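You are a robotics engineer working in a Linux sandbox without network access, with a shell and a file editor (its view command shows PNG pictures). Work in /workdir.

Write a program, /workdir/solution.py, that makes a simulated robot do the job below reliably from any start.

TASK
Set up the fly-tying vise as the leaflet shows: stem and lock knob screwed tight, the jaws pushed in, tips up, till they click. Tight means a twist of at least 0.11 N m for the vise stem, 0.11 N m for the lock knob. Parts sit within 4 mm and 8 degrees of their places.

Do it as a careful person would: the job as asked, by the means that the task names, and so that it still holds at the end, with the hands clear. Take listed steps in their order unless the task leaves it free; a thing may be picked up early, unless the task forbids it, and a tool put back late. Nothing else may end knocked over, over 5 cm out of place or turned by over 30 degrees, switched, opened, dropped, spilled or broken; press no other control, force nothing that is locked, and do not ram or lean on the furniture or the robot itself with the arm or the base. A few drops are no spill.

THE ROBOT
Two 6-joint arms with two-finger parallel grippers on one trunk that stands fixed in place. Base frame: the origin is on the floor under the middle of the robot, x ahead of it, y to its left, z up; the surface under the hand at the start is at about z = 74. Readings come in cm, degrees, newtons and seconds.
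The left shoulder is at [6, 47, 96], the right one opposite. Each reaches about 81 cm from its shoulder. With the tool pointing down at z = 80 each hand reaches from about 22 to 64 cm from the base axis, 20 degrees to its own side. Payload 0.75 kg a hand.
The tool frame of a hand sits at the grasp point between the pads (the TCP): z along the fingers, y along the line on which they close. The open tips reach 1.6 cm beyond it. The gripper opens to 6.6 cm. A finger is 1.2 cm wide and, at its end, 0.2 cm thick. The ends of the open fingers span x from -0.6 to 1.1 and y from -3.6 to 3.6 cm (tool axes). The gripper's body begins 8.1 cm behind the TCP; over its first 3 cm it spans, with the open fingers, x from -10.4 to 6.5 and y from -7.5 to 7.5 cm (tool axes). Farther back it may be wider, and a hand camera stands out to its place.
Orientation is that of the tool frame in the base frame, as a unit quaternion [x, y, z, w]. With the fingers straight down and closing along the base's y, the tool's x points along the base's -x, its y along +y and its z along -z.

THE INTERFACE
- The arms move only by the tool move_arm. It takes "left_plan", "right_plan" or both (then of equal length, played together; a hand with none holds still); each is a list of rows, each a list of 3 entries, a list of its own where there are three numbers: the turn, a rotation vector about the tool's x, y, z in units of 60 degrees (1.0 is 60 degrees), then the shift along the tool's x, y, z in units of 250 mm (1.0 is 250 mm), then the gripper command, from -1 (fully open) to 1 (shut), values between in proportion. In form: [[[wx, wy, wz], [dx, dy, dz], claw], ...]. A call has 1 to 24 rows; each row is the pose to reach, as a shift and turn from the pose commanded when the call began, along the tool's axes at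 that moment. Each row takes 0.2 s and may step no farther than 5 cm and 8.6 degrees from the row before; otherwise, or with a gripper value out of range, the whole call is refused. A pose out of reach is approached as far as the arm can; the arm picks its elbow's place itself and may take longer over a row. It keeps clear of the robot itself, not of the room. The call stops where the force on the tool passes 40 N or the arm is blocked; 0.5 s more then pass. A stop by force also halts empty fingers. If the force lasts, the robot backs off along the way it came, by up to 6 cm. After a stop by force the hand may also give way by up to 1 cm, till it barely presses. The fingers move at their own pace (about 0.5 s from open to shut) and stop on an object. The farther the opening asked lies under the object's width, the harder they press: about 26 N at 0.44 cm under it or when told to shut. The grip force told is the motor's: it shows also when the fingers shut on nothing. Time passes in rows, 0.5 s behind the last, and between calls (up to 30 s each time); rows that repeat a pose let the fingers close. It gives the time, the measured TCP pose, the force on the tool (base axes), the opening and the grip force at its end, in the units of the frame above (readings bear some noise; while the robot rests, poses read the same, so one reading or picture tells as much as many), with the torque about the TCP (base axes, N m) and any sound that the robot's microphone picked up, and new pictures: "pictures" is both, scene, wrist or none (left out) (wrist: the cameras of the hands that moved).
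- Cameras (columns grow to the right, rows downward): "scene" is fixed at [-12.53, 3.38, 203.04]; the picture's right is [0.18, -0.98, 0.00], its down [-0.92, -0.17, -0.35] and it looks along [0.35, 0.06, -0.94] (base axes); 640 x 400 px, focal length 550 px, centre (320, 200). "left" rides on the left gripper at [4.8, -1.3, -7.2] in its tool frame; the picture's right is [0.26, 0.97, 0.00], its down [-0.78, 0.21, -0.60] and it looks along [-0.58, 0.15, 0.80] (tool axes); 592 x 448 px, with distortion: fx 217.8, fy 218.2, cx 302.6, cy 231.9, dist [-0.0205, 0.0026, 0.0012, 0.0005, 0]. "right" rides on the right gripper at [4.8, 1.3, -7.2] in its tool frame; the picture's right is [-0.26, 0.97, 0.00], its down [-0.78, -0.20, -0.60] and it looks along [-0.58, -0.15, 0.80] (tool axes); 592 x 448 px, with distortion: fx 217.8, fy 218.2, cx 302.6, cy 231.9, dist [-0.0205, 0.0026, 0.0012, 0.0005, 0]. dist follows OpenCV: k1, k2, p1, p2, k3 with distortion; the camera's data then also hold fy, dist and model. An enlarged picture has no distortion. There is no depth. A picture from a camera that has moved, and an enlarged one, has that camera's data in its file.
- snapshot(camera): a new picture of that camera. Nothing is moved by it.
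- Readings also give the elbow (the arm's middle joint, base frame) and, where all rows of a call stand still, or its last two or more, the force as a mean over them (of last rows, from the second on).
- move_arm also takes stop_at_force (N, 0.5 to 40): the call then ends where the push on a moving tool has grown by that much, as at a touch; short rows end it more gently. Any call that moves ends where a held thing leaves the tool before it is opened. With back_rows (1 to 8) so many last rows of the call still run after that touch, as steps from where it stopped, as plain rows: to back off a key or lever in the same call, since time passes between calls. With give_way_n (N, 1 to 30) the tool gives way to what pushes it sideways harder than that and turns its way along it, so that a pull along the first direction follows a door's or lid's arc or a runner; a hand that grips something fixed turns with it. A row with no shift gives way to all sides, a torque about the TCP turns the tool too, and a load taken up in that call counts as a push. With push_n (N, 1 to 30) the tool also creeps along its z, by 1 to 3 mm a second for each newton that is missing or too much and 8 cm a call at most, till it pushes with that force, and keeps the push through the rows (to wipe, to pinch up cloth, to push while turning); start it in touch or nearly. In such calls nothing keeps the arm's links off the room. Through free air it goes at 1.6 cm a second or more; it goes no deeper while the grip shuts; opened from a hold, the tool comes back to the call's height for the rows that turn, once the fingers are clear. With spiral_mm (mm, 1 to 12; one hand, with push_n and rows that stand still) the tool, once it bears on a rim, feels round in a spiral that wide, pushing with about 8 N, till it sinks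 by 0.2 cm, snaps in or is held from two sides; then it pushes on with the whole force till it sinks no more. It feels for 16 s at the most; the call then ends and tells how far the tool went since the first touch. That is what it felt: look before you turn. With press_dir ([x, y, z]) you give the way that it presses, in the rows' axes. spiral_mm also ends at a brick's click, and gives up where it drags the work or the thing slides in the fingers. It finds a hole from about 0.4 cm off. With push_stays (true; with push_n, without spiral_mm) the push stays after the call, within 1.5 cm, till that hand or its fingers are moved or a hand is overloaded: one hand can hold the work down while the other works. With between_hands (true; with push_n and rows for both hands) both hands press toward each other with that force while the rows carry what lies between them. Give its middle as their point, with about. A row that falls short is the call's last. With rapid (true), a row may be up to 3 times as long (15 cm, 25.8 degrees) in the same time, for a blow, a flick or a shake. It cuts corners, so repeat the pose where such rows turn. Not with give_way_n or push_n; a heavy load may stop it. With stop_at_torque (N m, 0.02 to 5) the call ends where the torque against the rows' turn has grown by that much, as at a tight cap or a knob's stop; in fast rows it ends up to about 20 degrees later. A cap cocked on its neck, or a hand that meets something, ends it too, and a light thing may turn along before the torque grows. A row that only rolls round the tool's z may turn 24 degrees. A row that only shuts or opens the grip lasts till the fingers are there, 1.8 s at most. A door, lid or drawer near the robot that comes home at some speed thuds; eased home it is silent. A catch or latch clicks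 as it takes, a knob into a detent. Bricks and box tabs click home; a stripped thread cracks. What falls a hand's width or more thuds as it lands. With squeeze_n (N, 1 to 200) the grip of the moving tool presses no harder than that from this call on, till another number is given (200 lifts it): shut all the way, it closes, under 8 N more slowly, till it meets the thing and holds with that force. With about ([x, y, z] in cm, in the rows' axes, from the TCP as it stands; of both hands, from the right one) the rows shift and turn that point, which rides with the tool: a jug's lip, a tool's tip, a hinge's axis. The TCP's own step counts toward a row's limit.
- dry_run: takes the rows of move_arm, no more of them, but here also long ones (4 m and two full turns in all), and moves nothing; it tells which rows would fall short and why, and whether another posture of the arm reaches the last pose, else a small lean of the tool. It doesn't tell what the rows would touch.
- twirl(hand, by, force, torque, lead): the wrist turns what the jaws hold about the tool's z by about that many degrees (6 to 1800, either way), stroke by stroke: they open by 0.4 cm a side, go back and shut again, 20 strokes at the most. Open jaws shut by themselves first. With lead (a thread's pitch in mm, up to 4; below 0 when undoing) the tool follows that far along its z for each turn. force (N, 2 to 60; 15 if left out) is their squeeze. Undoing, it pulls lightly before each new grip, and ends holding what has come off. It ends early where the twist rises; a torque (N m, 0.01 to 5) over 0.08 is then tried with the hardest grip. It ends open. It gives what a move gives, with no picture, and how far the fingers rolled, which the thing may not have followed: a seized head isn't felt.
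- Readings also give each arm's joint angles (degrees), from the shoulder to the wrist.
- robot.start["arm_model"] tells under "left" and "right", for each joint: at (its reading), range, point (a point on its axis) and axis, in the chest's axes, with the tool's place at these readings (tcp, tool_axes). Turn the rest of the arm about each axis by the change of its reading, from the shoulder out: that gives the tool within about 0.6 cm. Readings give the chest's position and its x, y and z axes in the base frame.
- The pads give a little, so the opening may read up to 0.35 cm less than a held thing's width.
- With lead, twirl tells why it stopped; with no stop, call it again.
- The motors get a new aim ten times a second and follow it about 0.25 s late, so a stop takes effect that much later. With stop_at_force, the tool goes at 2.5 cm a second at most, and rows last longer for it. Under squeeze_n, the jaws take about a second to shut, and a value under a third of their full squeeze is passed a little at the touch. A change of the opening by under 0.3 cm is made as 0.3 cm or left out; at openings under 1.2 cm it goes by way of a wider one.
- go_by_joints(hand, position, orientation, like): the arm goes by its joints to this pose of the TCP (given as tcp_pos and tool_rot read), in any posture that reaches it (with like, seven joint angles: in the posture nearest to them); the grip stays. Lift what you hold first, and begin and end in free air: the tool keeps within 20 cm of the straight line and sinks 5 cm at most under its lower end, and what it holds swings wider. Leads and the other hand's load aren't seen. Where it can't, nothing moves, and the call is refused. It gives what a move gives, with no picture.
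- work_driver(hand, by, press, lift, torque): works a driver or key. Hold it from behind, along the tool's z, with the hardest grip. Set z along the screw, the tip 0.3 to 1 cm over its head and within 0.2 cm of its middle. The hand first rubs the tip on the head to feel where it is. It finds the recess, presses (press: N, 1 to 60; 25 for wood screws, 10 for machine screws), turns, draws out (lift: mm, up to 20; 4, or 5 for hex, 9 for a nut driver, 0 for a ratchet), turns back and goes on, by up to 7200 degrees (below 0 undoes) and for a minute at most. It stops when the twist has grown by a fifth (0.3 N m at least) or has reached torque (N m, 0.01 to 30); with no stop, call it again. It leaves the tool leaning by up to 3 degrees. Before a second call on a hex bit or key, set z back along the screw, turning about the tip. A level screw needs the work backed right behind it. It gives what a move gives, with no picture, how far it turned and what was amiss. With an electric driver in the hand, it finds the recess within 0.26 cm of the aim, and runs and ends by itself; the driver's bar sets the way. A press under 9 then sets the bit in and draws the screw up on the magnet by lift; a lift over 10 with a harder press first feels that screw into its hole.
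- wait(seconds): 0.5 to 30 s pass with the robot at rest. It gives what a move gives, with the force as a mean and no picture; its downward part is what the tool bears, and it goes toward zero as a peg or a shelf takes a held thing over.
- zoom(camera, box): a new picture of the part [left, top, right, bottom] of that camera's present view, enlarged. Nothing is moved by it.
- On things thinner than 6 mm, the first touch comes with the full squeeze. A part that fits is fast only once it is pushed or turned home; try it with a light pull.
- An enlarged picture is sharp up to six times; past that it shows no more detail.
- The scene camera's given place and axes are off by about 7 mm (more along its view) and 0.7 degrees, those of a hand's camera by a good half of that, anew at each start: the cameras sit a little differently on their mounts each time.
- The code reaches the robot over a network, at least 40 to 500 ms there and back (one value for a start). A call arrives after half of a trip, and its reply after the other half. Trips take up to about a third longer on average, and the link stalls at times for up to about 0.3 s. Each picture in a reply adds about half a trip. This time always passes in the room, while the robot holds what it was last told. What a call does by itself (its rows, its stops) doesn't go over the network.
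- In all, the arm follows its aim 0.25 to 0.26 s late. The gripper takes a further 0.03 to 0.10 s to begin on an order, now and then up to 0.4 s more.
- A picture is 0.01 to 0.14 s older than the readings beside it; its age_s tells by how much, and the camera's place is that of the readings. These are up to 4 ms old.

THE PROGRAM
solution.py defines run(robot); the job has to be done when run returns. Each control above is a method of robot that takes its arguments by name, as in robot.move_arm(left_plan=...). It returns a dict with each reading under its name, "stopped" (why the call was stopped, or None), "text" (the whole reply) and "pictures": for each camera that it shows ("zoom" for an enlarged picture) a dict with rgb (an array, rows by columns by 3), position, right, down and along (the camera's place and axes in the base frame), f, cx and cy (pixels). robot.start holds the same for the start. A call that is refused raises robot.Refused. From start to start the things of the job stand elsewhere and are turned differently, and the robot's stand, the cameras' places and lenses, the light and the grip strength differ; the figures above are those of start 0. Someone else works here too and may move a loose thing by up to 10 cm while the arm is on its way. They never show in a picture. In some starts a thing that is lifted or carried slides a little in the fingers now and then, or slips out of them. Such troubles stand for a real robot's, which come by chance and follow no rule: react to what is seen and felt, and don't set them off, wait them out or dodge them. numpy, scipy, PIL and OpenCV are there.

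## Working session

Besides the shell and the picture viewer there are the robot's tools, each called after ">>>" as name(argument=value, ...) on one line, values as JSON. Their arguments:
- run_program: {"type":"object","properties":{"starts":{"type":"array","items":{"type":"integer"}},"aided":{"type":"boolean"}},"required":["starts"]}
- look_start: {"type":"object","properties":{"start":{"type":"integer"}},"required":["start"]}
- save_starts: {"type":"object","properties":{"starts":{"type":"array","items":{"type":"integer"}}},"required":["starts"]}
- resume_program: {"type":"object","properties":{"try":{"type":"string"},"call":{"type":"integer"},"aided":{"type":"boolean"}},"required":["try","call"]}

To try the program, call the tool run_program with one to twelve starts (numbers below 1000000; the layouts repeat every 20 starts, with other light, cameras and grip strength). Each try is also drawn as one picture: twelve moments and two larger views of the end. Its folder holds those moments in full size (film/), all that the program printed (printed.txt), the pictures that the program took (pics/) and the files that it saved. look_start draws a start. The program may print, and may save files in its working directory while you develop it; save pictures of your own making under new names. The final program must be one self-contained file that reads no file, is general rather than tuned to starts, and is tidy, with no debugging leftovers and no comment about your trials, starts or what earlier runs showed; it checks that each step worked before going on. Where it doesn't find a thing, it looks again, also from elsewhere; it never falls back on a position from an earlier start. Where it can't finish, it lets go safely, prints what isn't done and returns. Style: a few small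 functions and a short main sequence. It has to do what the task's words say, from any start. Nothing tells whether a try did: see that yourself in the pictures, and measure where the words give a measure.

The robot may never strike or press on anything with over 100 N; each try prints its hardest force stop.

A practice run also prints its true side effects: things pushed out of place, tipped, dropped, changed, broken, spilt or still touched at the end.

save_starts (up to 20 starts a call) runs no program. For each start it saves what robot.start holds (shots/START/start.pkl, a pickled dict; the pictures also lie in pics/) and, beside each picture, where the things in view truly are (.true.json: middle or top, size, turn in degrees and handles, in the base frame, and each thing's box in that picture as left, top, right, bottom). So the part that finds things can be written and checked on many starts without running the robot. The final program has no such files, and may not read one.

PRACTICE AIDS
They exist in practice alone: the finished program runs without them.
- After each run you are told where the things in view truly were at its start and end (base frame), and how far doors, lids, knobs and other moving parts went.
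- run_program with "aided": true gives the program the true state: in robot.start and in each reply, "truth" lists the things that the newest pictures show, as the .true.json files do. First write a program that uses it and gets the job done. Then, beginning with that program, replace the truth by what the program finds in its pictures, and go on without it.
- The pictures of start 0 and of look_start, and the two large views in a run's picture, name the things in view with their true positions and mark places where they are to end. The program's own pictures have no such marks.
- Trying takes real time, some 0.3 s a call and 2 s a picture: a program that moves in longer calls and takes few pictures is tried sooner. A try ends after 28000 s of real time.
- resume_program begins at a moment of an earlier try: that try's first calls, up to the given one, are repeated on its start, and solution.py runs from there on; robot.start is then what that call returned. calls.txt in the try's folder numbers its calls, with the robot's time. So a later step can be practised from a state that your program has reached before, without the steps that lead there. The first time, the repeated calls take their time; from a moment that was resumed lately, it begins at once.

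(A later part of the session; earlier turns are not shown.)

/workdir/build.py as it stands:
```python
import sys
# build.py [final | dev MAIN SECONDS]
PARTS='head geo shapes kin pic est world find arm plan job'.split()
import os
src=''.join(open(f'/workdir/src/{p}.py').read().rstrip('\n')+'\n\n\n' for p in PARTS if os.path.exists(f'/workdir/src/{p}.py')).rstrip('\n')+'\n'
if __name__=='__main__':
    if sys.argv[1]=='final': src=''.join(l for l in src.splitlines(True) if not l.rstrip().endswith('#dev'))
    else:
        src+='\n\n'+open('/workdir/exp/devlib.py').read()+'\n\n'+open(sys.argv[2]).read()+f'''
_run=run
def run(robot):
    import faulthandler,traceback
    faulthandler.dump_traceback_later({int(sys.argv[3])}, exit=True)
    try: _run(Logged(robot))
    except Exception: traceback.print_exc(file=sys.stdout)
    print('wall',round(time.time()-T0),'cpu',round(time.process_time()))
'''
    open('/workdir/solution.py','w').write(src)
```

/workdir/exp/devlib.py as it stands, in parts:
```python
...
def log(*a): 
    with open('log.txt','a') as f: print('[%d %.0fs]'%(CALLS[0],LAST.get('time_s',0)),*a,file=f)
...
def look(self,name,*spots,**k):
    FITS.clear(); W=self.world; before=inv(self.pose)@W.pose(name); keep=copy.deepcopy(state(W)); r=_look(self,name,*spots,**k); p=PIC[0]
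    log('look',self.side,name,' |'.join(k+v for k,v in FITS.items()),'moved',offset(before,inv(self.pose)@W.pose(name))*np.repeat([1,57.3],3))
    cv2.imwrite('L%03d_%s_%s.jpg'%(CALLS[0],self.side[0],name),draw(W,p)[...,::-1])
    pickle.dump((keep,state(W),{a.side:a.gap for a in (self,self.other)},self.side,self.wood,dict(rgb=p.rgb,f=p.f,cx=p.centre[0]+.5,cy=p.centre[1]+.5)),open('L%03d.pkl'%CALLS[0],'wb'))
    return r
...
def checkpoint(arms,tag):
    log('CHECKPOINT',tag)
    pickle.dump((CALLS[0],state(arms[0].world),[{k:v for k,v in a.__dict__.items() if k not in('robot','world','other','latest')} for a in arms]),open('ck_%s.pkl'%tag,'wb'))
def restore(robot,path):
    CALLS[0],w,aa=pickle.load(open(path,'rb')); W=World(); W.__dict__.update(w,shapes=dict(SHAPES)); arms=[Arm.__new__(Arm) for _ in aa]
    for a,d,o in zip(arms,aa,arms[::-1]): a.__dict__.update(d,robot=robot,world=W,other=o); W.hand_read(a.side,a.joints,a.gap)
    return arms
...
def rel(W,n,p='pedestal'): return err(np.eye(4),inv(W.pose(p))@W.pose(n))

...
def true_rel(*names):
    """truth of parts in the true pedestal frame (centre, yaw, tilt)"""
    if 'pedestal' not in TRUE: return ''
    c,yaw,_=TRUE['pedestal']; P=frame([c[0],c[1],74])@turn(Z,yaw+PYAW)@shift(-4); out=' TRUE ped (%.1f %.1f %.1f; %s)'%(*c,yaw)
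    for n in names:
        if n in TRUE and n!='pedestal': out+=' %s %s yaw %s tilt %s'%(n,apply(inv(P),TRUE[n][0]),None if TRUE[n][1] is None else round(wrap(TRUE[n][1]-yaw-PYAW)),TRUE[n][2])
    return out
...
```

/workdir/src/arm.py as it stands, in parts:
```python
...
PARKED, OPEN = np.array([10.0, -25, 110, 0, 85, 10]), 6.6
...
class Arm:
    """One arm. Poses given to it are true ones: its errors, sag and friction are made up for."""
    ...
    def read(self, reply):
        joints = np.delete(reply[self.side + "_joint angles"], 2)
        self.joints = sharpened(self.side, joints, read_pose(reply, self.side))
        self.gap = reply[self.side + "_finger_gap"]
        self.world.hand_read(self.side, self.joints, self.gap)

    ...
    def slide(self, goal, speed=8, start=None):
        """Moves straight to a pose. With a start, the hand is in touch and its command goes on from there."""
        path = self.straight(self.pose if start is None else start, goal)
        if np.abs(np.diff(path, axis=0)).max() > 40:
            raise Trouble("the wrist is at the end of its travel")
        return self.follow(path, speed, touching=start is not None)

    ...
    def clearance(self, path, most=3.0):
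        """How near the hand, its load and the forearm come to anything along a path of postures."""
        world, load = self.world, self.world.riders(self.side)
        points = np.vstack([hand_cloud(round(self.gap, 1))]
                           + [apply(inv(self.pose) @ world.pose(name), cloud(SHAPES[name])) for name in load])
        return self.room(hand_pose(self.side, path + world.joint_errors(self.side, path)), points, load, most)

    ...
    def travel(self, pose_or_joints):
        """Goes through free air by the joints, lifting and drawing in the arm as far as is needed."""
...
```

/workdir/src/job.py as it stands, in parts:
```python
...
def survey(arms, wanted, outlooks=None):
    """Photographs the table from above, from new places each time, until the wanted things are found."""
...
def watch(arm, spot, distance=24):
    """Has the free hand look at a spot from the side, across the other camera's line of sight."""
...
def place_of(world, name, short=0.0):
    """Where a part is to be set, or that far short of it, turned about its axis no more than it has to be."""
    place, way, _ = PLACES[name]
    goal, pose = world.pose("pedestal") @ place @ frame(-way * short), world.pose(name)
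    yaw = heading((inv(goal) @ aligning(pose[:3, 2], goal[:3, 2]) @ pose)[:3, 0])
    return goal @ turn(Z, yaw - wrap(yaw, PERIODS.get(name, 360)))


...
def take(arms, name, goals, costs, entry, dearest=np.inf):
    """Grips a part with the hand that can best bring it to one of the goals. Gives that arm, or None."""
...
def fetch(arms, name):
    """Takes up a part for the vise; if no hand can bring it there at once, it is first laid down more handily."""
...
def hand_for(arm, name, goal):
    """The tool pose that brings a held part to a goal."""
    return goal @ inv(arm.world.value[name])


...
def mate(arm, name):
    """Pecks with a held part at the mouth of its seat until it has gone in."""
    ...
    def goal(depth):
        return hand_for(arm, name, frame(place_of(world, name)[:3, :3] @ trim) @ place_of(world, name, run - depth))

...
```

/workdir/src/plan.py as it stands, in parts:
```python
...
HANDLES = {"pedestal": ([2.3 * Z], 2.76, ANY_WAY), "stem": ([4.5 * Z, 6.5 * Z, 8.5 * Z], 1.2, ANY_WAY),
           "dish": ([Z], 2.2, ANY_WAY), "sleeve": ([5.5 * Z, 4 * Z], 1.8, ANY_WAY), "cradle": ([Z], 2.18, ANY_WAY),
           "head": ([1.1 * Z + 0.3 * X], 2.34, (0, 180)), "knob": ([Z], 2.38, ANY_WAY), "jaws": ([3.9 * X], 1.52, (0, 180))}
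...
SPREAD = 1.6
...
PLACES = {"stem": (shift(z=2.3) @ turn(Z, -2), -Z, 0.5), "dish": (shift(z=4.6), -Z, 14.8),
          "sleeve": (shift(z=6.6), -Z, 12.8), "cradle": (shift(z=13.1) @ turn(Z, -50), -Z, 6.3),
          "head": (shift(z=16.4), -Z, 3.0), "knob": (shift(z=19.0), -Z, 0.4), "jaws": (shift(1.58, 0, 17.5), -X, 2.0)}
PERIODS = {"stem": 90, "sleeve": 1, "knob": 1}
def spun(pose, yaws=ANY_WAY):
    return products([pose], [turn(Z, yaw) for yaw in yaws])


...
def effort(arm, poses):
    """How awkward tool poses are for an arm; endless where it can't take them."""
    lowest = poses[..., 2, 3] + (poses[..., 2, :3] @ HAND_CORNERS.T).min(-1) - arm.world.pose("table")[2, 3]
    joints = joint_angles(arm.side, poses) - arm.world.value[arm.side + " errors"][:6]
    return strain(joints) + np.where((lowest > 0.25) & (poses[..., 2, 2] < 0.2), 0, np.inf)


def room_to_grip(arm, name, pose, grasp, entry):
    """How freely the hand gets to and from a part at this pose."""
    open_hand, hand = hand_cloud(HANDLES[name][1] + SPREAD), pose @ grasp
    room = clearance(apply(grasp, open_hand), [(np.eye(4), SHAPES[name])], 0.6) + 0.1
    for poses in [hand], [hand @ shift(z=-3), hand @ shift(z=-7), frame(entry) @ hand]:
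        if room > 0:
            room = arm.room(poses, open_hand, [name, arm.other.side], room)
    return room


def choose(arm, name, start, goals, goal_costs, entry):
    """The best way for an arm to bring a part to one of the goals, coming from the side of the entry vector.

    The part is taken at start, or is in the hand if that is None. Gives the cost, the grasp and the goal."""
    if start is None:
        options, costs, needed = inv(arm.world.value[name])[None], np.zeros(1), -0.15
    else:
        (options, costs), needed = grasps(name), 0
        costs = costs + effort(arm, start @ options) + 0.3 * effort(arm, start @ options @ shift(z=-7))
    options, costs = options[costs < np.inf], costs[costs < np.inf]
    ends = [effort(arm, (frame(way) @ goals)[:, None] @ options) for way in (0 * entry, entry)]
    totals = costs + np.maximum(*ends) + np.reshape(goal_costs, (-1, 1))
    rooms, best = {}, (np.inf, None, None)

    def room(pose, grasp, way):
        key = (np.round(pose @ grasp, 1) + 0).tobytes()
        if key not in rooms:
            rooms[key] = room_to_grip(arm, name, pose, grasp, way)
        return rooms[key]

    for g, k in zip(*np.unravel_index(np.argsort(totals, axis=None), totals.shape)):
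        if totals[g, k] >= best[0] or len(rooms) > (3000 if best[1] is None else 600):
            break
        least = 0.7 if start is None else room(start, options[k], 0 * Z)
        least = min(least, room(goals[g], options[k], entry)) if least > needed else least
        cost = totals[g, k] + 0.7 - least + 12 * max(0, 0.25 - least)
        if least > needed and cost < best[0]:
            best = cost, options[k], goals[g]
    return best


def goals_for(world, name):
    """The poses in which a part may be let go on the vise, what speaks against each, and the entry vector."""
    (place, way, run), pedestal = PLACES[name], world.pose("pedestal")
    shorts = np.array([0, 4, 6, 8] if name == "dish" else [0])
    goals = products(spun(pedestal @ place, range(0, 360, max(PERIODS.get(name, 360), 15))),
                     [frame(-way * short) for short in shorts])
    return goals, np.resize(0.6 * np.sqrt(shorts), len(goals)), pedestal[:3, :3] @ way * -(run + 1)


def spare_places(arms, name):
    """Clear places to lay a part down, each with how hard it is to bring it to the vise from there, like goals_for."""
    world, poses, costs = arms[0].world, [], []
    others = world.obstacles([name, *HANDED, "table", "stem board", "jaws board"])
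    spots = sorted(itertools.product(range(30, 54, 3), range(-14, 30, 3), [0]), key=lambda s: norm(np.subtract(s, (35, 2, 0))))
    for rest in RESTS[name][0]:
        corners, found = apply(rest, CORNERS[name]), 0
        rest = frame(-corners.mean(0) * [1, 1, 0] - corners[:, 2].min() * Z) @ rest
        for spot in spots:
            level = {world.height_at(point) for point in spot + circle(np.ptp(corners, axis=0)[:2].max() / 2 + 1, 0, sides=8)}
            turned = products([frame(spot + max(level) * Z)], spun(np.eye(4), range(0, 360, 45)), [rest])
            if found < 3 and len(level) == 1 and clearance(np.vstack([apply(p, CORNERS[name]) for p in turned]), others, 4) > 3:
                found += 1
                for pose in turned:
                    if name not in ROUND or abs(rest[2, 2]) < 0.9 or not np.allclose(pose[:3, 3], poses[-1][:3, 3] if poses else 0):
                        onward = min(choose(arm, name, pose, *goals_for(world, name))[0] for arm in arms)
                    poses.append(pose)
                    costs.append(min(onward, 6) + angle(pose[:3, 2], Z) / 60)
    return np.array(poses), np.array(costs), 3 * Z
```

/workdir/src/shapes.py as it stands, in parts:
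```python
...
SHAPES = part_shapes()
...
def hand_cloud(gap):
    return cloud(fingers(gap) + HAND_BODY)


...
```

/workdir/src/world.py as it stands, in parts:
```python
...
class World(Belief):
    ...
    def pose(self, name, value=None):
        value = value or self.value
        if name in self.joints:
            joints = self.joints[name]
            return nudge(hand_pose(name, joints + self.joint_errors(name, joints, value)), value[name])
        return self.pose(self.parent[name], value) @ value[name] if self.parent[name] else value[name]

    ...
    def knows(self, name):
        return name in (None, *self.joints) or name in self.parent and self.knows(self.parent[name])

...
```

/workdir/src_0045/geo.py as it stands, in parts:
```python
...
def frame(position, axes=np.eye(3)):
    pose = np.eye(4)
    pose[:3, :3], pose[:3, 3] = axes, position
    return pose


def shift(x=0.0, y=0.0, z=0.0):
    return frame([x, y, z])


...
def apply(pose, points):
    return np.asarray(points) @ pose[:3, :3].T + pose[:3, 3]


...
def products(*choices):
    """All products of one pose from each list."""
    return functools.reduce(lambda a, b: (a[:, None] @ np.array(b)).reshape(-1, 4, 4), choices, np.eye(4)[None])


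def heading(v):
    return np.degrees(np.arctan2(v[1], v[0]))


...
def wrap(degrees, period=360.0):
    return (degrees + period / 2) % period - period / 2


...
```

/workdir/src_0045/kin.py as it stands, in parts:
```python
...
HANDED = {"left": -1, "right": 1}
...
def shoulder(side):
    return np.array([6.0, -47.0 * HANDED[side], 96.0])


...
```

```bash
cd /workdir; cat src/job.py
```

```text
# ---------------------------------------------------------------- looking about

OUTLOOKS = {"left": [(38, 15), (53, 15), (55, 38), (39, 42)], "right": [(38, -18), (52, -15), (51, 4), (37, 0)]}


def nearer(arms, spot):
    return min(arms, key=lambda arm: norm(spot - shoulder(arm.side)))


def survey(arms, wanted, outlooks=None):
    """Photographs the table from above, from new places each time, until the wanted things are found."""
    world = arms[0].world
    rounds = [{side: np.add(spots, by) for side, spots in OUTLOOKS.items()} for by in ((0, 0), (-5, 6), (5, -6))]
    for spots in [outlooks] * bool(outlooks) + rounds:
        pictures = []
        for arm in arms:
            for spot in spots.get(arm.side, ()):
                arm.other.travel(PARKED)
                if arm.face(np.r_[spot, TABLE_HEIGHT], 36):
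                    pictures.append(arm.wide_picture())
                    world.keep(pictures[-1], f"view {len(pictures)}")
        if world.knows("pedestal"):
            arms[0].travel(PARKED)
            watch(arms[1], apply(world.pose("pedestal"), 12 * Z), 32)
            pictures.append(arms[1].wide_picture())
        take_stock(world, pictures, wanted[-1] if world.knows("pedestal") else None)
        if all(map(world.knows, wanted)):
            return
    raise Trouble("not found: " + ", ".join(name for name in wanted if not world.knows(name)))


def watch(arm, spot, distance=24):
    """Has the free hand look at a spot from the side, across the other camera's line of sight."""
    world = arm.world
    sight = unit(spot - world.pose(arm.other.side + " camera")[:3, 3])
    ring, azimuths = spot + circle(1.6, 0, sides=6), heading(spot - shoulder(arm.side)) + np.arange(-60, 61, 15)

    def dislike(eye):
        blockers = [(frame(-eye[:3]) @ pose, solids) for pose, solids in world.obstacles([arm.side, "stem", "table"])]
        return 1.5 * (unit(spot - eye[:3]) @ sight) ** 2 + hidden(ring - eye[:3], blockers).mean()

    return arm.face(spot, distance, (70, 60, 80, 50, 40), azimuths, dislike)


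def read_square(arm):
    """Looks closely at the stem's square to learn how it is turned."""
    world = arm.world
    top = apply(world.pose("stem"), 15.8 * Z)
    arm.other.travel(PARKED)
    arm.face(top, 19, (50, 40, 60, 30, 15), heading(top - shoulder(arm.side)) + np.arange(-45, 46, 15))
    if not arm.look("stem", at=top, margin=3):
        raise Trouble("the stem is not where it was")
    trials = []
    for yaw in range(0, 90, 15):
        trial = world.fork()
        trial.value["stem"] = world.value["stem"] @ turn(Z, yaw)
        trial.loosen("stem", doubt(0.02, 0, 0.02, 6))
        trials.append((trial.fit(arm.latest, "stem") or 1, trial))
    log('square', [(round(float(m), 2), round(wrap(heading(t.pose('stem')[:3, 0]), 90))) for m, t in trials], truth('stem'))  #dev
    world.__dict__ = min(trials, key=lambda trial: trial[0])[1].__dict__


def place_of(world, name, short=0.0):
    """Where a part is to be set, or that far short of it, turned about its axis no more than it has to be."""
    place, way, _ = PLACES[name]
    goal, pose = world.pose("pedestal") @ place @ frame(-way * short), world.pose(name)
    yaw = heading((inv(goal) @ aligning(pose[:3, 2], goal[:3, 2]) @ pose)[:3, 0])
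    return goal @ turn(Z, yaw - wrap(yaw, PERIODS.get(name, 360)))


def miss(world, name):
    """How far a part is off its place, along and about the axes of that place, in cm and degrees."""
    return offset(np.eye(4), inv(place_of(world, name)) @ world.pose(name)) * np.repeat([1, 180 / np.pi], 3)


def sunk(world, name):
    """How deep a part is in its seat, or minus one if it is beside it."""
    (_, way, run), off = PLACES[name], miss(world, name)[:3]
    return off @ way + run if norm(np.cross(off, way)) < 0.3 + 0.03 * run else -1


# ---------------------------------------------------------------- taking and laying down

def approach(arm, name, grasp):
    """Brings the open hand round a part, looking on the way."""
    world = arm.world
    arm.other.travel(PARKED)
    arm.set_gap(HANDLES[name][1] + SPREAD)
    arm.travel(world.pose(name) @ grasp @ shift(z=-7))
    for back in 3, 0:
        if not arm.look(name):
            raise Trouble("the " + name + " is not where it was")
        arm.slide(world.pose(name) @ grasp @ shift(z=-back))
    arm.settle(world.pose(name) @ grasp, 0.25)


def holds(arm, name):
    return -0.55 < arm.gap - HANDLES[name][1] < 0.3


def grip(arm, name):
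    """Shuts the hand on a part, which then lies squarely between the fingers."""
    world, (points, _, sides) = arm.world, HANDLES[name]
    arm.set_gap(0)
    arm.rest()
    log('grip', name, arm.gap, (inv(arm.pose) @ world.pose(name))[:3, 3])  #dev
    if not holds(arm, name):
        raise Trouble("the grip on the " + name + " missed")
    pose = inv(arm.pose) @ world.pose(name)
    handle = min(apply(pose, points), key=norm)
    across = pose[:3, :3] @ (pose[1, :3] * ([1, 1, 0] if len(sides) > 2 else Y))
    pose = frame(handle * [1, 0, 1]) @ aligning(across, Y) @ frame(-handle) @ pose
    spread = np.r_[0.15, 0.07, 0.15, np.radians([1.2, 3, 1.2])]
    world.put(name, arm.pose @ pose, spread, arm.side, apply(arm.pose, handle))


def take(arms, name, goals, costs, entry, dearest=np.inf):
    """Grips a part with the hand that can best bring it to one of the goals. Gives that arm, or None."""
    world = arms[0].world
    ends = [world.pose(name) @ flip for flip in [np.eye(4), shift(z=6.5) @ UPSIDE_DOWN][:1 + (name == "sleeve")]]
    plans = [(*choose(arm, name, pose, goals, costs, entry), arm, pose) for arm in arms for pose in ends]
    cost, grasp, _, arm, pose = min(plans, key=lambda plan: plan[0])
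    if cost >= dearest:
        return None
    log('plan', name, arm.side, '%.2f' % cost, grasp[:3, 3], 'tilt %.0f' % (angle(-grasp[:3, 2], Z) * np.sign(-grasp[2, 0])))  #dev
    if pose is not ends[0]:
        world.put(name, pose, doubt(0.4, 3), world.parent[name])
    approach(arm, name, grasp)
    grip(arm, name)
    return arm


def fetch(arms, name):
    """Takes up a part for the vise; if no hand can bring it there at once, it is first laid down more handily."""
    world = arms[0].world
    if name == "stem":
        read_square(nearer(arms, world.pose(name)[:3, 3]))
    arm = direct = take(arms, name, *goals_for(world, name))
    if not direct:
        places = spare_places(arms, name)
        arm = take(arms, name, *places)
    if not arm:
        raise Trouble("there is no way to take the " + name)
    arm.slide(shift(z=3) @ arm.pose)
    arm.look(name)
    if not direct:
        lay_aside(arm, name, places)


def hand_for(arm, name, goal):
    """The tool pose that brings a held part to a goal."""
    return goal @ inv(arm.world.value[name])


def let_go(arm, name, parent, spread):
    world = arm.world
    world.attach(name, parent)
    arm.set_gap(HANDLES[name][1] + SPREAD)
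    arm.rest()
    world.loosen(name, spread)
    arm.slide(arm.pose @ shift(z=-6))


def lay_aside(arm, name, places):
    """Lays a held part down in one of some spare places."""
    goal = choose(arm, name, None, *places)[2]
    if goal is None:
        raise Trouble("there is no place to lay the " + name + " down")
    log('aside', name, err(np.eye(4), goal))  #dev
    arm.other.travel(PARKED)
    arm.travel(hand_for(arm, name, shift(z=3) @ goal))
    arm.look(name)
    arm.slide(hand_for(arm, name, shift(z=-0.3) @ goal), 4)
    let_go(arm, name, "table", doubt(0.2, 4, 0.2, 4))
    if not arm.look(name):
        raise Trouble("the " + name + " has rolled away")


def draw_near(arm):
    """Slides the pedestal towards the arm if the hand could not stand upright over the top of the stem."""
    world, start = arm.world, arm.world.pose("pedestal")
    out = (start[:3, 3] - shoulder(arm.side)) * [1, 1, 0]
    if norm(out) < FARTHEST:
        return
    pull = unit(out) * (FARTHEST - 0.7) - out
    grasp = choose(arm, "pedestal", start, (frame(pull) @ start)[None], 0, 0 * Z)[1]
    if grasp is None:
        raise Trouble("the pedestal is out of reach")
    approach(arm, "pedestal", grasp)
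    arm.set_gap(0)
    begin = aim = arm.pose
    for _ in range(3):
        left = (pull - offset(begin, arm.pose)[:3]) * [1, 1, 0]
        if norm(left) > 0.4:
            arm.slide(frame(left) @ aim, 4, aim)
            aim = frame(left) @ aim
    arm.slide(arm.pose, 4, aim)
    moved = offset(begin, arm.pose)[:3] * [1, 1, 0]
    arm.set_gap(HANDLES["pedestal"][1] + SPREAD)
    arm.rest()
    world.put("pedestal", frame(moved) @ world.pose("pedestal"), doubt(0.3, 0, 0, 8))
    arm.slide(arm.pose @ shift(z=-7))
    if not arm.look("pedestal"):
        raise Trouble("the pedestal is not where it was drawn")
    log('pulled', pull, moved, true_rel())  #dev


# ---------------------------------------------------------------- setting parts on the vise

def inspect(arm, name):
    """Both cameras look closely at where a held part meets the vise. Tells whether either saw the part."""
    world, host = arm.world, {"stem": "pedestal", "jaws": "head", "knob": "head"}.get(name, "stem")
    for looker in arm, arm.other:
        world.loosen(looker.side, doubt(0.08, 0.1))
    world.loosen(name, doubt(0.04, 0.3))
    world.loosen("pedestal", doubt(0.08, 0, 0, 0.5))
    return any([looker.look(name, host, at=world.pose(name)[:3, 3], margin=4) for looker in (arm.other, arm)])


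def mate(arm, name):
    """Pecks with a held part at the mouth of its seat until it has gone in."""
    world, trim, (_, way, run) = arm.world, np.zeros(3), PLACES[name]
    enough = min(0.7 * run, 0.45)

    def goal(depth):
        return hand_for(arm, name, frame(place_of(world, name)[:3, :3] @ trim) @ place_of(world, name, run - depth))

    def push(depths, shakes):
        arm.creep([goal(depth) for depth in depths], shakes)
        inspect(arm, name)
        log('peck', name, miss(world, name), 'sunk %.2f' % sunk(world, name), 'trim', trim, LAST[arm.side + '_contact_force'], true_rel(name))  #dev
        return sunk(world, name)

    for _ in range(8):
        arm.slide(goal(-0.9), 5)
        if not inspect(arm, name):
            raise Trouble("the " + name + " is not in the hand")
        arm.settle(goal(-0.9), 0.6)
        depth = push(np.r_[-0.9, np.linspace(-0.9, 0.8, 11), 0.8, 0.8], np.r_[np.linspace(2.6, 0.7, 6), 0, [1.2] * 6, 0])
        if -0.5 < depth < enough:
            depth = push([0.9, 1, 1.1, 1.2, 1.3, 1.3, 1.3, 1.3], [2] * 7 + [0])
        if depth > enough:
            return
        trim -= 0.25 * np.clip(miss(world, name)[:3], -0.4, 0.4) * (way == 0)
    raise Trouble("the " + name + " does not go in")


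def guide(arm, name, goal):
    """Moves a held part that is on the stem to a goal, with a slight shake so that it doesn't catch."""
    start = arm.world.pose(name)
    shares = np.r_[np.linspace(0, 1, int(distance(start, goal) / 0.4) + 4), 1, 1]
    for part in np.array_split(shares, len(shares) // 24 + 1):
        arm.creep([hand_for(arm, name, nudge(start, s * offset(start, goal))) for s in part],
                  np.r_[np.full(len(part) - 1, 1.2), 0])
        log('guide', name, miss(arm.world, name), LAST[arm.side + '_contact_force'])  #dev


def amiss(world, name, slack=1.0):
    off = miss(world, name)
    return off[2] > 0.25 * slack or abs(off[5]) > 3 * slack


def lay(arm, name, short=0.0):
    """Takes a part down the stem to its place, or that far short of it, sets it right by sight and lets go."""
    world = arm.world
    guide(arm, name, place_of(world, name, short or -0.3))
    watch(arm.other, place_of(world, name, short + 1)[:3, 3])
    for _ in range(0 if short else 4):
        world.loosen(name, doubt(0.1, 1, 0.1, 1))
        world.loosen("pedestal", doubt(0.1, 0, 0, 1))
        for looker in arm.other, arm:
            looker.look(name, "pedestal")
        log('lay', name, miss(world, name), LAST[arm.side + '_contact_force'], true_rel(name))  #dev
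        if not amiss(world, name, 0.5):
            break
        guide(arm, name, place_of(world, name, -0.5))
    let_go(arm, name, "pedestal", doubt(0.1, 2, 1 if short else 0.2, 2))
    if not any([looker.look(name, "pedestal") for looker in (arm.other, arm)]):
        raise Trouble("the " + name + " has not stayed where it was laid")
    log('laid', name, miss(world, name), true_rel(name))  #dev


def set_in(arm, name):
    """Carries a held part to the vise and sets it on."""
    world, (place, way, run) = arm.world, PLACES[name]
    goal = choose(arm, name, None, *goals_for(world, name))[2]
    if goal is None:
        raise Trouble("the " + name + " lies badly in the hand")
    short = round(-way @ (inv(world.pose("pedestal") @ place) @ goal)[:3, 3], 1)
    arm.travel(hand_for(arm, name, goal @ frame(way * (short - run - 2.5))))
    watch(arm.other, place_of(world, name, run + 0.4)[:3, 3])
    for looker in arm.other, arm:
        looker.look(*dict.fromkeys([name, "stem", "pedestal"]))
    mate(arm, name)
    checkpoint([arm, arm.other][::-HANDED[arm.side]], name + '_in')  #dev
    if name in THREADS:
        arm.rest()
        arm.slide(arm.pose)
        let_go(arm, name, "pedestal", doubt(0.05, 1, 0.1, 4))
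    else:
        lay(arm, name, short)


# ---------------------------------------------------------------- screwing

# For each threaded part: the height at which it is turned, its width there, its lead, and its height when tight.
THREADS = {"stem": (16.7, 0.8, 0.125, 1.8), "knob": (1.9, 2.38, 0.1, 18.6)}
FARTHEST = 55.2


def straddle(arm, name):
    """Brings the open hand down over a threaded part that sits in its place."""
    world, (height, width, *_) = arm.world, THREADS[name]

    def grasp():
        pose = world.pose(name)
        options = spun(frame(apply(pose, height * Z)) @ pointing(heading(pose[:3, 0]), 0), range(0, 360, 90))
        return options[np.abs(arm.joints_for(options)[:, 5]).argmin()]

    arm.travel(PARKED)
    watch(arm.other, apply(world.pose(name), (height - 1) * Z))
    if not arm.other.look(name, at=apply(world.pose(name), (height - 1) * Z), margin=3):
        raise Trouble("the " + name + " has not stayed in its seat")
    arm.set_gap(width + SPREAD)
    arm.travel(grasp() @ shift(z=-3.5))
    for back in 2, 0:
        arm.look(name, "pedestal", at=apply(world.pose(name), (height - 2) * Z), margin=5)
        arm.settle(grasp() @ shift(z=-back))
    log('straddle', err(grasp(), arm.pose), miss(world, name), true_rel(name))  #dev


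def tighten(arm, name):
    """Turns a part home stroke by stroke, in short steps where it may come tight. Gives the twist reached."""
    world, (_, width, lead, home), sign = arm.world, THREADS[name], HANDED[arm.side]
    free, posture = 360 * (world.value[name][2, 3] - home) / lead - 450, arm.joints
    arm.play(arm.command_for(posture, 0)[None])
    idle = np.median([arm.roll(degrees) for degrees in (-30, 10, 10, 10)][1:])
    arm.set_gap(0)
    if abs(arm.gap - width + 0.1) > 0.25:
        raise Trouble("the grip on the " + name + " missed")
    turned, twists, gap = 0, [0], arm.gap
    while turned < 2600 and twists[-1] < 0.19 and min(twists[-4:]) < 0.12:
        if sign * arm.aim[5] > 150:
            arm.set_gap(width + 1.4)
            arm.roll(-270)
            arm.hold(posture, 0.7)
            arm.set_gap(0)
        step = min(165 - sign * arm.aim[5], max(free - turned, 30 if twists[-1] < 0.06 else 6))
        twists.append(arm.roll(step) - idle)
        turned += step
        log('turn %.0f twist %.2f idle %.2f lag %.1f gap %.2f z %.2f' % (turned, twists[-1], idle, (arm.aim - arm.joints)[5], arm.gap, arm.pose[2, 3]))  #dev
    arm.roll(-4)
    arm.set_gap(width + SPREAD)
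    arm.rest()
    return max(twists)


def screw(arm, name):
    """Screws a part tight, and checks by sight that it is down."""
    world, (height, _, _, home) = arm.world, THREADS[name]
    straddle(arm, name)
    checkpoint([arm, arm.other], name + '_straddled')  #dev
    twist = tighten(arm, name)
    yaw = wrap(heading((inv(world.pose("pedestal")) @ arm.pose)[:3, 1]), 90)
    world.put(name, world.pose("pedestal") @ shift(z=home) @ turn(Z, yaw), doubt(0.02, 0.1, 0.15, 4), "pedestal")
    world.loosen("pedestal", doubt(0.3, 0, 0, 3))
    arm.slide(shift(z=3) @ arm.pose)
    arm.look("pedestal", name)
    arm.other.look(name, at=apply(world.pose(name), (height - 1) * Z), margin=3)
    log('tight', name, 'hand yaw %.1f' % yaw, rel(world, name), true_rel(name))  #dev
    return twist > 0.12


# ---------------------------------------------------------------- the job

def free_hands(arms, name):
    """Lets go safely of whatever is held, and backs both hands away."""
    world = arms[0].world
    for arm in arms:
        arm.play(arm.aim[None])
        arm.rest()
        if world.parent.get(name) == arm.side and holds(arm, name):
            if sunk(world, name) > 0.3:
                let_go(arm, name, "pedestal", STRAYS["pedestal"])
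            else:
                arm.slide(frame(goals_for(world, name)[2] / PLACES[name][2]) @ arm.pose)
                lay_aside(arm, name, spare_places(arms, name))
        elif arm.clearance(arm.joints[None]) < 2.5:
            arm.set_gap(max(arm.gap, HANDLES[name][1] + SPREAD))
            arm.slide(arm.pose @ shift(z=-5))


def recover(arms, name):
    """After some trouble, frees the hands and finds out anew where the part and the things round it are."""
    world, outlooks = arms[0].world, None
    free_hands(arms, name)
    if world.knows(name):
        spot = world.pose(name)[:3, 3]
        outlooks = {nearer(arms, spot).side: [spot[:2] + [0, 5], spot[:2] - [0, 5]]}
    world.parent.pop(name, None)
    survey(arms, ["pedestal", name], outlooks)


def advance(arms, name):
    """Takes the next step for a part, by where it is now. Tells whether it is done."""
    world, where = arms[0].world, arms[0].world.parent[name]
    if where == "table":
        if name == "stem":
            draw_near(arms[0])
        fetch(arms, name)
    elif where in HANDED:
        set_in(arms[where == "right"], name)
    elif name in THREADS:
        return screw(arms[0], name)
    elif amiss(world, name):
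        arm = take(arms, name, place_of(world, name)[None], 0, 0 * Z)
        if not arm:
            raise Trouble("the " + name + " cannot be reached to set it right")
        lay(arm, name)
    else:
        return True
    return False


def install(arms, name):
    """Works on a part until it is done, and goes on after troubles."""
    troubles = []
    for _ in range(20):
        try:
            if troubles[-1:] == [True] or not arms[0].world.knows(name):
                recover(arms, name)
            troubles.append(False)
            checkpoint(arms, '%s_%d' % (name, len(troubles)))  #dev
            if advance(arms, name):
                return
        except Trouble as trouble:
            log('TROUBLE', trouble); print('TROUBLE', trouble)  #dev
            troubles.append(True)
            if sum(troubles) > 5:
                raise
    raise Trouble("the " + name + " keeps ending up amiss")
```

```bash
cd /workdir; nproc; free -g | head -2; ls runs/023_start1 | grep -v '^L' ; tail -12 runs/023_start1/log.txt | cut -c1-250; cat runs/023_start1/printed.txt | tail; cat t_plan.py; tail -3 runs/023_start1/calls.txt | cut -c1-200
```

```text
2
               total        used        free      shared  buff/cache   available
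Mem:               3           0           3           0           0           3
calls.txt
ck_cradle_1.pkl
ck_cradle_2.pkl
ck_cradle_3.pkl
ck_cradle_in.pkl
ck_dish_1.pkl
ck_dish_2.pkl
ck_dish_3.pkl
ck_dish_in.pkl
ck_head_1.pkl
ck_head_2.pkl
ck_head_3.pkl
ck_head_4.pkl
ck_head_in.pkl
ck_jaws.pkl
ck_knob_1.pkl
ck_knob_2.pkl
ck_knob_3.pkl
ck_knob_5.pkl
ck_knob_7.pkl
ck_knob_in.pkl
ck_knob_straddled.pkl
ck_sleeve_1.pkl
ck_sleeve_2.pkl
ck_sleeve_3.pkl
ck_sleeve_in.pkl
ck_stem_1.pkl
ck_stem_2.pkl
ck_stem_3.pkl
ck_stem_in.pkl
ck_stem_straddled.pkl
ck_survey.pkl
film
film.png
log.txt
pics
printed.txt
solution.py
[516 711s] turn 2183 twist 0.12 idle 0.02 lag -0.9 gap 2.28 z 94.86
[517 712s]    ! move_arm None ['stops so far: 1']
[517 712s] turn 2189 twist 0.18 idle 0.02 lag -1.0 gap 2.28 z 94.83
[518 713s]    ! move_arm None ['stops so far: 1']
[518 713s] turn 2195 twist 0.14 idle 0.02 lag -0.8 gap 2.28 z 94.83
[519 714s]    ! move_arm None ['stops so far: 1']
[520 715s]    ! move_arm None ['stops so far: 1']
[521 716s]    ! move_arm None ['stops so far: 1']
[522 716s] look left pedestal pedestal -0.11 |knob 0.33 0.28 |stem board 0.25 |head 0.37 |dish 0.95 |cradle 0.90 |sleeve 0.71 moved [-0.05 -0.4   0.05 -0.01 -0.29 -1.91]
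[523 716s] look right knob knob 0.26 0.22 moved [ 0.01 -0.49  0.14 -0.01 -0.27 -0.33]
[523 716s] tight knob hand yaw -31.7 [ -0.     0.    18.23  -0.25  -0.04 -32.7 ]  TRUE ped (37.8 9.5 75.4; -95.0) knob [ 0.08  0.06 19.3 ] yaw 177 tilt 0
[523 716s] CHECKPOINT jaws
TROUBLE the grip on the knob missed
TROUBLE the left arm was stopped: stopped in row 10 (right hand): the arm was blocked; the commanded pose is now the measured one
wall 818 cpu 113
exec(open('/workdir/dev1.py').read())
class R: pass
def setup(s):
    r=R(); r.start=pickle.load(open(f'/workdir/shots/{s}/start.pkl','rb')); W=World(); A={h:Arm(r,W,h) for h in HANDED}; A['left'].other,A['right'].other=A['right'],A['left']
    for n,t in truth0(s).items():
        if n: W.put(n,init_pose(n,t),doubt(.1,1))
    return W,A
def fmt(h,c,g): return '-' if g is None else '%s%.1f t%.0f'%(h[0],c,angle(-g[:3,2],Z)*np.sign(-g[2,0]+1e-9))
if __name__=='__main__':
  for s in map(int,sys.argv[1:]):
    W,A=setup(s); P=W.pose('pedestal'); out=[]; t0=time.time()
    for n,(pl,way,run) in PLACES.items():
        goals,gc,entry=goals_for(W,n); res=[]
        for h in HANDED:
            c,g,goal=choose(A[h],n,W.pose(n),goals,gc,entry)
            res.append(fmt(h,c,g)+(' +%.0f'%(goal[2,3]-(P@pl)[2,3]) if n=='dish' and g is not None else ''))
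        if n=='dish': res+=['again '+fmt(h,*choose(A[h],n,P@pl@shift(z=6),(P@pl)[None],0,0*Z)[:2]) for h in HANDED]
        out.append(n+' '+'/'.join(res)); W.put(n,P@(pl if n!='stem' else shift(z=1.8)),doubt(.1,1))
    print(s,'rL %.0f rR %.0f'%tuple(norm((P[:3,3]-shoulder(h))[:2]) for h in HANDED),' | '.join(out),'%.0fs'%(time.time()-t0),flush=True)
521 716.3 s move_arm
522 716.3 s zoom
523 717.1 s zoom
```

```bash
cd /workdir; ls runs | tail -8; ls runs/023_start1/film | head -20; awk '{print $0}' runs/023_start1/calls.txt | cut -c1-60 | awk '{for(i=1;i<=NF;i++) if($i ~ /^(zoom|move_arm|snapshot)/){split($i,a,"("); c[a[1]]++}} END{for(k in c) print k,c[k]}'
```

```text
019_start17
020_start1
020_start19
021_start19
022_start1
022_start19
023_start1
023_start19
00_0s.png
01_41s.png
02_66s.png
03_105s.png
04_136s.png
05_173s.png
06_218s.png
07_278s.png
08_346s.png
09_480s.png
10_595s.png
11_717s.png
zoom 142
move_arm 381
```

```bash
cd /workdir; cp -r src src_0130; python3 - <<'E'
import re
p='src/plan.py'; s=open(p).read()
s=s.replace('''def room_to_grip(arm, name, pose, grasp, entry):
    """How freely the hand gets to and from a part at this pose."""
    open_hand, hand = hand_cloud(HANDLES[name][1] + SPREAD), pose @ grasp
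    room = clearance(apply(grasp, open_hand), [(np.eye(4), SHAPES[name])], 0.6) + 0.1
    for poses in [hand], [hand @ shift(z=-3), hand @ shift(z=-7), frame(entry) @ hand]:''','''def room_to_grip(arm, name, grasp, pose, entry):
    """How freely the hand gets to and from a part at this pose, and holds it at the entry pose."""
    open_hand, hand = hand_cloud(HANDLES[name][1] + SPREAD), pose @ grasp
    room = clearance(apply(grasp, open_hand), [(np.eye(4), SHAPES[name])], 0.6) + 0.1
    for poses in [hand], [hand @ shift(z=-3), hand @ shift(z=-7), entry @ grasp]:''')
s=s.replace('''def choose(arm, name, start, goals, goal_costs, entry):
    """The best way for an arm to bring a part to one of the goals, coming from the side of the entry vector.
''','''def choose(arm, name, start, goals, entries, goal_costs):
    """The best way for an arm to bring a part to one of the goals, each by way of its entry pose.
''')
s=s.replace('''[effort(arm, (frame(way) @ goals)[:, None] @ options) for way in (0 * entry, entry)]''','''[effort(arm, poses[:, None] @ options) for poses in (goals, entries)]''')
s=s.replace('''    def room(pose, grasp, way):
        key = (np.round(pose @ grasp, 1) + 0).tobytes()
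        if key not in rooms:
            rooms[key] = room_to_grip(arm, name, pose, grasp, way)''','''    def room(grasp, pose, entry):
        key = (np.round(pose @ grasp, 1) + 0).tobytes()
        if key not in rooms:
            rooms[key] = room_to_grip(arm, name, grasp, pose, entry)''')
s=s.replace("room(start, options[k], 0 * Z)","room(options[k], start, start)").replace("room(goals[g], options[k], entry)","room(options[k], goals[g], entries[g])")
s=s.replace('''def goals_for(world, name):
    """The poses in which a part may be let go on the vise, what speaks against each, and the entry vector."""
    (place, way, run), pedestal = PLACES[name], world.pose("pedestal")
    shorts = np.array([0, 4, 6, 8] if name == "dish" else [0])
    goals = products(spun(pedestal @ place, range(0, 360, max(PERIODS.get(name, 360), 15))),
                     [frame(-way * short) for short in shorts])
    return goals, np.resize(0.6 * np.sqrt(shorts), len(goals)), pedestal[:3, :3] @ way * -(run + 1)
''','''def only(goal):
    return goal[None], goal[None], 0


def goals_for(world, name):
    """The poses in which a part may be let go on the vise, their entry poses, and what speaks against each."""
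    (place, way, run), shorts = PLACES[name], np.array([0, 4, 6, 8] if name == "dish" else [0])
    places = spun(world.pose("pedestal") @ place, range(0, 360, max(PERIODS.get(name, 360), 15)))
    goals, entries = [products(places, [frame(-way * short) for short in by]) for by in (shorts, 0 * shorts + run + 1)]
    return goals, entries, np.resize(0.6 * np.sqrt(shorts), len(goals))
''')
s=s.replace("    return np.array(poses), np.array(costs), 3 * Z","    poses = np.reshape(poses, (-1, 4, 4))\n    return poses, shift(z=3) @ poses, np.array(costs)")
open(p,'w').write(s)
p='src/job.py'; s=open(p).read()
s=s.replace('def take(arms, name, goals, costs, entry, dearest=np.inf):','def take(arms, name, goals):').replace('choose(arm, name, pose, goals, costs, entry)','choose(arm, name, pose, *goals)').replace('if cost >= dearest:','if grasp is None:')
s=s.replace('take(arms, name, *goals_for(world, name))','take(arms, name, goals_for(world, name))').replace('take(arms, name, *places)','take(arms, name, places)')
s=s.replace('(frame(pull) @ start)[None], 0, 0 * Z)','*only(frame(pull) @ start))').replace('take(arms, name, place_of(world, name)[None], 0, 0 * Z)','take(arms, name, only(place_of(world, name)))')
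s=s.replace('arm.slide(frame(goals_for(world, name)[2] / PLACES[name][2]) @ arm.pose)','arm.slide(frame(world.pose("pedestal")[:3, :3] @ PLACES[name][1] * -2) @ arm.pose)')
open(p,'w').write(s)
p='src/plan.py'; s=open(p).read()
s=s.replace('"knob": (shift(z=19.0), -Z, 0.4)','"knob": (shift(z=19.15), -Z, 0.3)')
open(p,'w').write(s)
p='t_plan.py'; s=open(p).read()
s=s.replace("goals,gc,entry=goals_for(W,n)","G=goals_for(W,n)").replace("goals,gc,entry)","*G)").replace("(P@pl)[None],0,0*Z)","*only(P@pl))")
s=s.replace("'rL %.0f rR %.0f'%tuple(norm((P[:3,3]-shoulder(h))[:2]) for h in HANDED)","'rL %.0f rR %.0f'%tuple(norm((P[:3,3]-shoulder(h))[:2]) for h in HANDED),'aL %.0f aR %.0f'%tuple(wrap(heading(P[:3,0])-heading(P[:3,3]-shoulder(h))) for h in HANDED)")
open(p,'w').write(s)
E
cat dev1.py | head -30; export OMP_NUM_THREADS=1 OPENBLAS_NUM_THREADS=1; timeout 300 python3 t_plan.py 0 1 2 3 4 5 6 7 8 9 10 11 12 13 14 15 16 17 18 19
```

```text
import build,json,glob,pickle,time,sys,os
exec(build.src)
from PIL import Image
np.set_printoptions(precision=2, suppress=True, linewidth=190)
NAMES={'vise pedestal':'pedestal','vise stem board':'stem board','vise jaws board':'jaws board','leaflet':'leaflet','clippings dish':'dish','spacer sleeve':'sleeve','bobbin cradle':'cradle','rotary head':'head','vise stem':'stem','lock knob':'knob','vise jaws':'jaws'}
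def truth0(s):
    T={}
    for c in ('scene','left','right'):
        for t in json.load(open(f'/workdir/shots/{s%20}/pics/000_{c}.true.json'))['things']: T[NAMES.get(t['name'])]=t
    return T
def init_pose(n,t):
    c=shift(*t['centre']); y=turn(Z,t['yaw'])
    if n=='pedestal': return c@y@turn(Z,180)@shift(-4,0,-1.4)
    if n=='dish': return c@y@turn(Z,180)@shift(-3.75,0,-1)
    if n=='sleeve': return c@y@turn(Y,t['tilt'])@shift(z=-3.25)
    if n=='cradle': return c@y@turn(Y,-t['tilt'])@turn(Z,180)@shift(-6,0,-2.4)
    if n=='head': return c@y@turn(Z,16)@shift(0.35,1.35,-1.1)
    if n=='stem': return c@y@shift(z=-8.8)
    if n=='knob': return c@y@turn(X,t['tilt'])@shift(z=-0.75)
    if n=='jaws': return c@y@turn(Z,9)@shift(-4.6,0,-0.6)
    if n=='leaflet': return c@y@turn(Z,90)@shift(-9.65,0,-13.3)
    return shift(*t['centre'][:2],74)@y
def middle(name,pose):
    p=np.vstack([s.points for s in SHAPES[name]]); return apply(pose,(p.min(0)+p.max(0))/2)
def draw(W,pic,k=2):
    im=cv2.resize(pic.rgb,None,fx=k,fy=k,interpolation=cv2.INTER_CUBIC)
    for n in W.things():
        if any(s.paint for s in W.shapes[n]):
            for u in W.outline(pic,n).pixels: cv2.circle(im,tuple(int(x) for x in np.round((u+0.5)*k-0.5)),1,(255,0,0),-1)
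    return im
0 rL 50 rR 74 aL -136 aR 128 stem l1.2 t34/r2.3 t66 | dish l1.7 t-50 +0/-/again l0.8 t50/again - | sleeve l2.4 t-75/r7.7 t90 | cradle l0.6 t-12/- | head l1.0 t12/- | knob -/- | jaws l0.6 t-12/- 3s
1 rL 50 rR 66 aL 129 aR 23 stem l2.1 t50/r1.2 t50 | dish l1.5 t-50 +0/-/again l0.8 t50/again r1.2 t58 | sleeve l0.8 t34/r1.1 t34 | cradle l0.9 t-12/- | head l1.3 t24/r1.4 t50 | knob l1.7 t34/r1.8 t42 | jaws l0.6 t0/- 6s
2 rL 54 rR 62 aL 41 aR -67 stem l4.0 t75/r1.0 t34 | dish l2.1 t-42 +0/-/again l0.6 t50/again r1.0 t50 | sleeve -/r1.7 t75 | cradle l1.0 t-12/- | head -/r2.0 t50 | knob l2.2 t58/r1.5 t34 | jaws l1.1 t24/- 6s
3 rL 50 rR 74 aL -72 aR -169 stem l2.1 t50/r2.0 t50 | dish l1.6 t-50 +0/-/again l0.5 t50/again r3.2 t50 | sleeve l1.8 t90/r2.2 t75 | cradle l0.6 t-12/- | head l1.6 t24/- | knob l2.4 t42/r2.1 t50 | jaws l0.6 t-12/- 4s
4 rL 52 rR 61 aL 40 aR -73 stem -/r1.0 t34 | dish l2.4 t50 +0/-/again l0.6 t50/again r1.0 t50 | sleeve l5.9 t90/r1.9 t75 | cradle l1.0 t-12/- | head -/r2.1 t50 | knob -/r1.4 t24 | jaws l0.9 t-12/- 4s
5 rL 56 rR 73 aL -142 aR 125 stem l2.5 t66/r2.0 t58 | dish l1.9 t-42 +0/-/again l1.0 t50/again - | sleeve l1.2 t34/r2.0 t58 | cradle l1.1 t-12/- | head l1.4 t34/- | knob -/r3.5 t-50 | jaws l0.6 t12/- 3s
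6 rL 52 rR 67 aL -148 aR 108 stem l3.4 t66/r1.2 t50 | dish l1.8 t-42 +0/-/again l1.1 t50/again r2.9 t66 | sleeve l1.1 t34/r1.1 t42 | cradle l1.0 t-12/- | head l1.6 t34/- | knob -/r1.5 t-50 | jaws l0.6 t0/- 5s
7 rL 48 rR 75 aL -153 aR 110 stem l1.4 t34/r2.4 t66 | dish l2.5 t50 +0/-/again l1.1 t50/again - | sleeve l0.9 t42/r2.1 t58 | cradle l0.8 t-12/- | head l1.0 t12/- | knob l1.9 t50/r1.4 t90 | jaws l0.6 t12/- 3s
8 rL 52 rR 59 aL 88 aR -28 stem l5.1 t75/r0.9 t50 | dish l1.6 t50 +0/-/again l0.7 t50/again r0.9 t50 | sleeve l1.6 t34/r0.8 t34 | cradle l0.9 t-12/- | head l2.1 t24/r1.3 t24 | knob l1.6 t24/r1.4 t24 | jaws l0.6 t-12/- 5s
9 rL 59 rR 76 aL 142 aR 54 stem l2.1 t66/r3.1 t58 | dish l1.5 t-50 +0/-/again l1.0 t50/again - | sleeve l1.0 t34/r2.7 t66 | cradle l1.4 t24/- | head l1.4 t24/- | knob l2.5 t42/r2.6 t58 | jaws l0.7 t12/- 2s
10 rL 59 rR 76 aL -157 aR 115 stem l2.5 t66/r2.6 t58 | dish l1.9 t50 +0/-/again l1.3 t50/again - | sleeve l1.4 t34/r2.4 t66 | cradle l1.3 t24/- | head l1.5 t34/- | knob l2.4 t42/r2.4 t58 | jaws l0.6 t12/- 3s
11 rL 55 rR 68 aL -100 aR 161 stem -/r1.3 t42 | dish l2.1 t-42 +0/-/again l0.9 t50/again r2.0 t50 | sleeve l1.9 t42/r1.3 t42 | cradle l1.0 t12/- | head l2.0 t42/- | knob -/r1.6 t-50 | jaws l0.8 t0/- 5s
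12 rL 47 rR 69 aL 38 aR -69 stem l1.5 t50/r1.4 t42 | dish l1.8 t-42 +0/-/again l0.5 t50/again r1.9 t58 | sleeve l0.9 t34/r1.4 t42 | cradle l0.8 t0/- | head l1.4 t-12/- | knob -/r1.1 t90 | jaws l0.7 t12/- 3s
13 rL 40 rR 72 aL -35 aR -146 stem l2.2 t50/r1.7 t50 | dish l2.8 t-12 +6/-/again l0.5 t50/again r2.7 t50 | sleeve l0.7 t34/r1.5 t50 | cradle l0.9 t-12/- | head l1.7 t24/- | knob l2.4 t50/r1.8 t-50 | jaws l0.6 t12/- 5s
14 rL 53 rR 69 aL 70 aR -29 stem l2.6 t66/r1.5 t50 | dish l2.7 t50 +0/-/again l0.5 t50/again r1.7 t58 | sleeve l1.0 t34/r1.5 t42 | cradle l0.5 t-12/- | head l2.3 t24/r1.5 t50 | knob l2.6 t42/r1.7 t42 | jaws l0.7 t-12/- 2s
15 rL 55 rR 67 aL -165 aR 94 stem l2.9 t75/r1.2 t34 | dish l2.1 t-42 +0/-/again l1.4 t50/again r2.4 t58 | sleeve l1.4 t34/r1.1 t42 | cradle l1.2 t-12/- | head l1.6 t24/- | knob -/r1.0 t90 | jaws l0.6 t12/- 4s
16 rL 55 rR 74 aL -122 aR 145 stem l2.8 t58/r2.1 t58 | dish l1.5 t-50 +0/-/again l0.9 t50/again r6.4 t58 | sleeve l2.0 t66/r1.8 t58 | cradle l1.1 t12/- | head l1.5 t34/- | knob -/- | jaws l0.6 t-12/- 3s
17 rL 41 rR 68 aL 52 aR -65 stem l1.3 t34/r1.4 t42 | dish l1.8 t50 +0/-/again l0.8 t50/again r1.8 t50 | sleeve l0.7 t34/r1.5 t42 | cradle l0.9 t-12/- | head l1.1 t0/- | knob l1.9 t34/r1.6 t-50 | jaws l0.6 t-12/- 5s
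18 rL 56 rR 58 aL 57 aR -54 stem -/r0.9 t50 | dish l2.0 t-42 +0/-/again l0.7 t50/again r0.8 t50 | sleeve -/r0.8 t34 | cradle l0.9 t12/r3.7 t42 | head -/r1.2 t50 | knob -/r1.3 t24 | jaws l1.3 t24/- 6s
19 rL 49 rR 69 aL 135 aR 31 stem l1.7 t50/r1.5 t50 | dish l1.8 t-42 +0/-/again l0.8 t50/again r1.7 t58 | sleeve l0.7 t34/r1.3 t42 | cradle l1.1 t-12/- | head l1.3 t12/r1.9 t50 | knob l1.8 t24/r1.7 t42 | jaws l0.6 t0/- 6s
```

```bash
cd /workdir; cat >> exp/devlib.py <<'E'
REC=[]; _play=Arm.play
def play(self,commands,**k):
    r=_play(self,commands,**k)
    if not r['stopped'] and 'push_n' not in k: REC.append((self.side,self.aim.copy(),self.joints.copy(),r[self.side+'_contact_force'],r[self.side+'_wrist_torque']))
    return r
Arm.play=play
def dump(): pickle.dump(REC,open('rec.pkl','wb'))
E
sed -i 's/    print(.wall.,round/    dump(); print("wall",round/; s/round(time.time()-T0),.cpu./round(time.time()-T0),"cpu"/' build.py; tail -5 build.py
cat > exp/jaws1.py <<'E'
def run(robot):
    arms=restore(robot,'/workdir/runs/023_start1/ck_jaws.pkl'); W=arms[0].world; L,R=arms
    for a in arms: a.travel(PARKED)
    for n in 'dish','cradle','jaws': W.parent.pop(n,None)
    for n in 'dish','cradle':
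        try: survey(arms,['pedestal',n])
        except Trouble as t: log(t)
        if W.knows(n): log(n,rel(W,n),true_rel(n))
    log(true_rel('dish','cradle','head','knob','stem'), rel(W,'head'), rel(W,'knob'))
    checkpoint(arms,'found')
    fetch(arms,'jaws'); checkpoint(arms,'held')
    arm=L; name='jaws'; place,way,run=PLACES[name]
    arm.travel(hand_for(arm,name,place_of(W,name,run+2.5)))
    watch(arm.other,place_of(W,name,run+.4)[:3,3])
    for looker in R,L: looker.look('jaws','head','pedestal')
    checkpoint(arms,'near')
    mate(arm,name); checkpoint(arms,'in')
E
python3 build.py dev exp/jaws1.py 900
```

```text
    try: _run(Logged(robot))
    except Exception: traceback.print_exc(file=sys.stdout)
    dump(); print("wall",round(time.time()-T0),"cpu",round(time.process_time()))
'''
    open('/workdir/solution.py','w').write(src)
```

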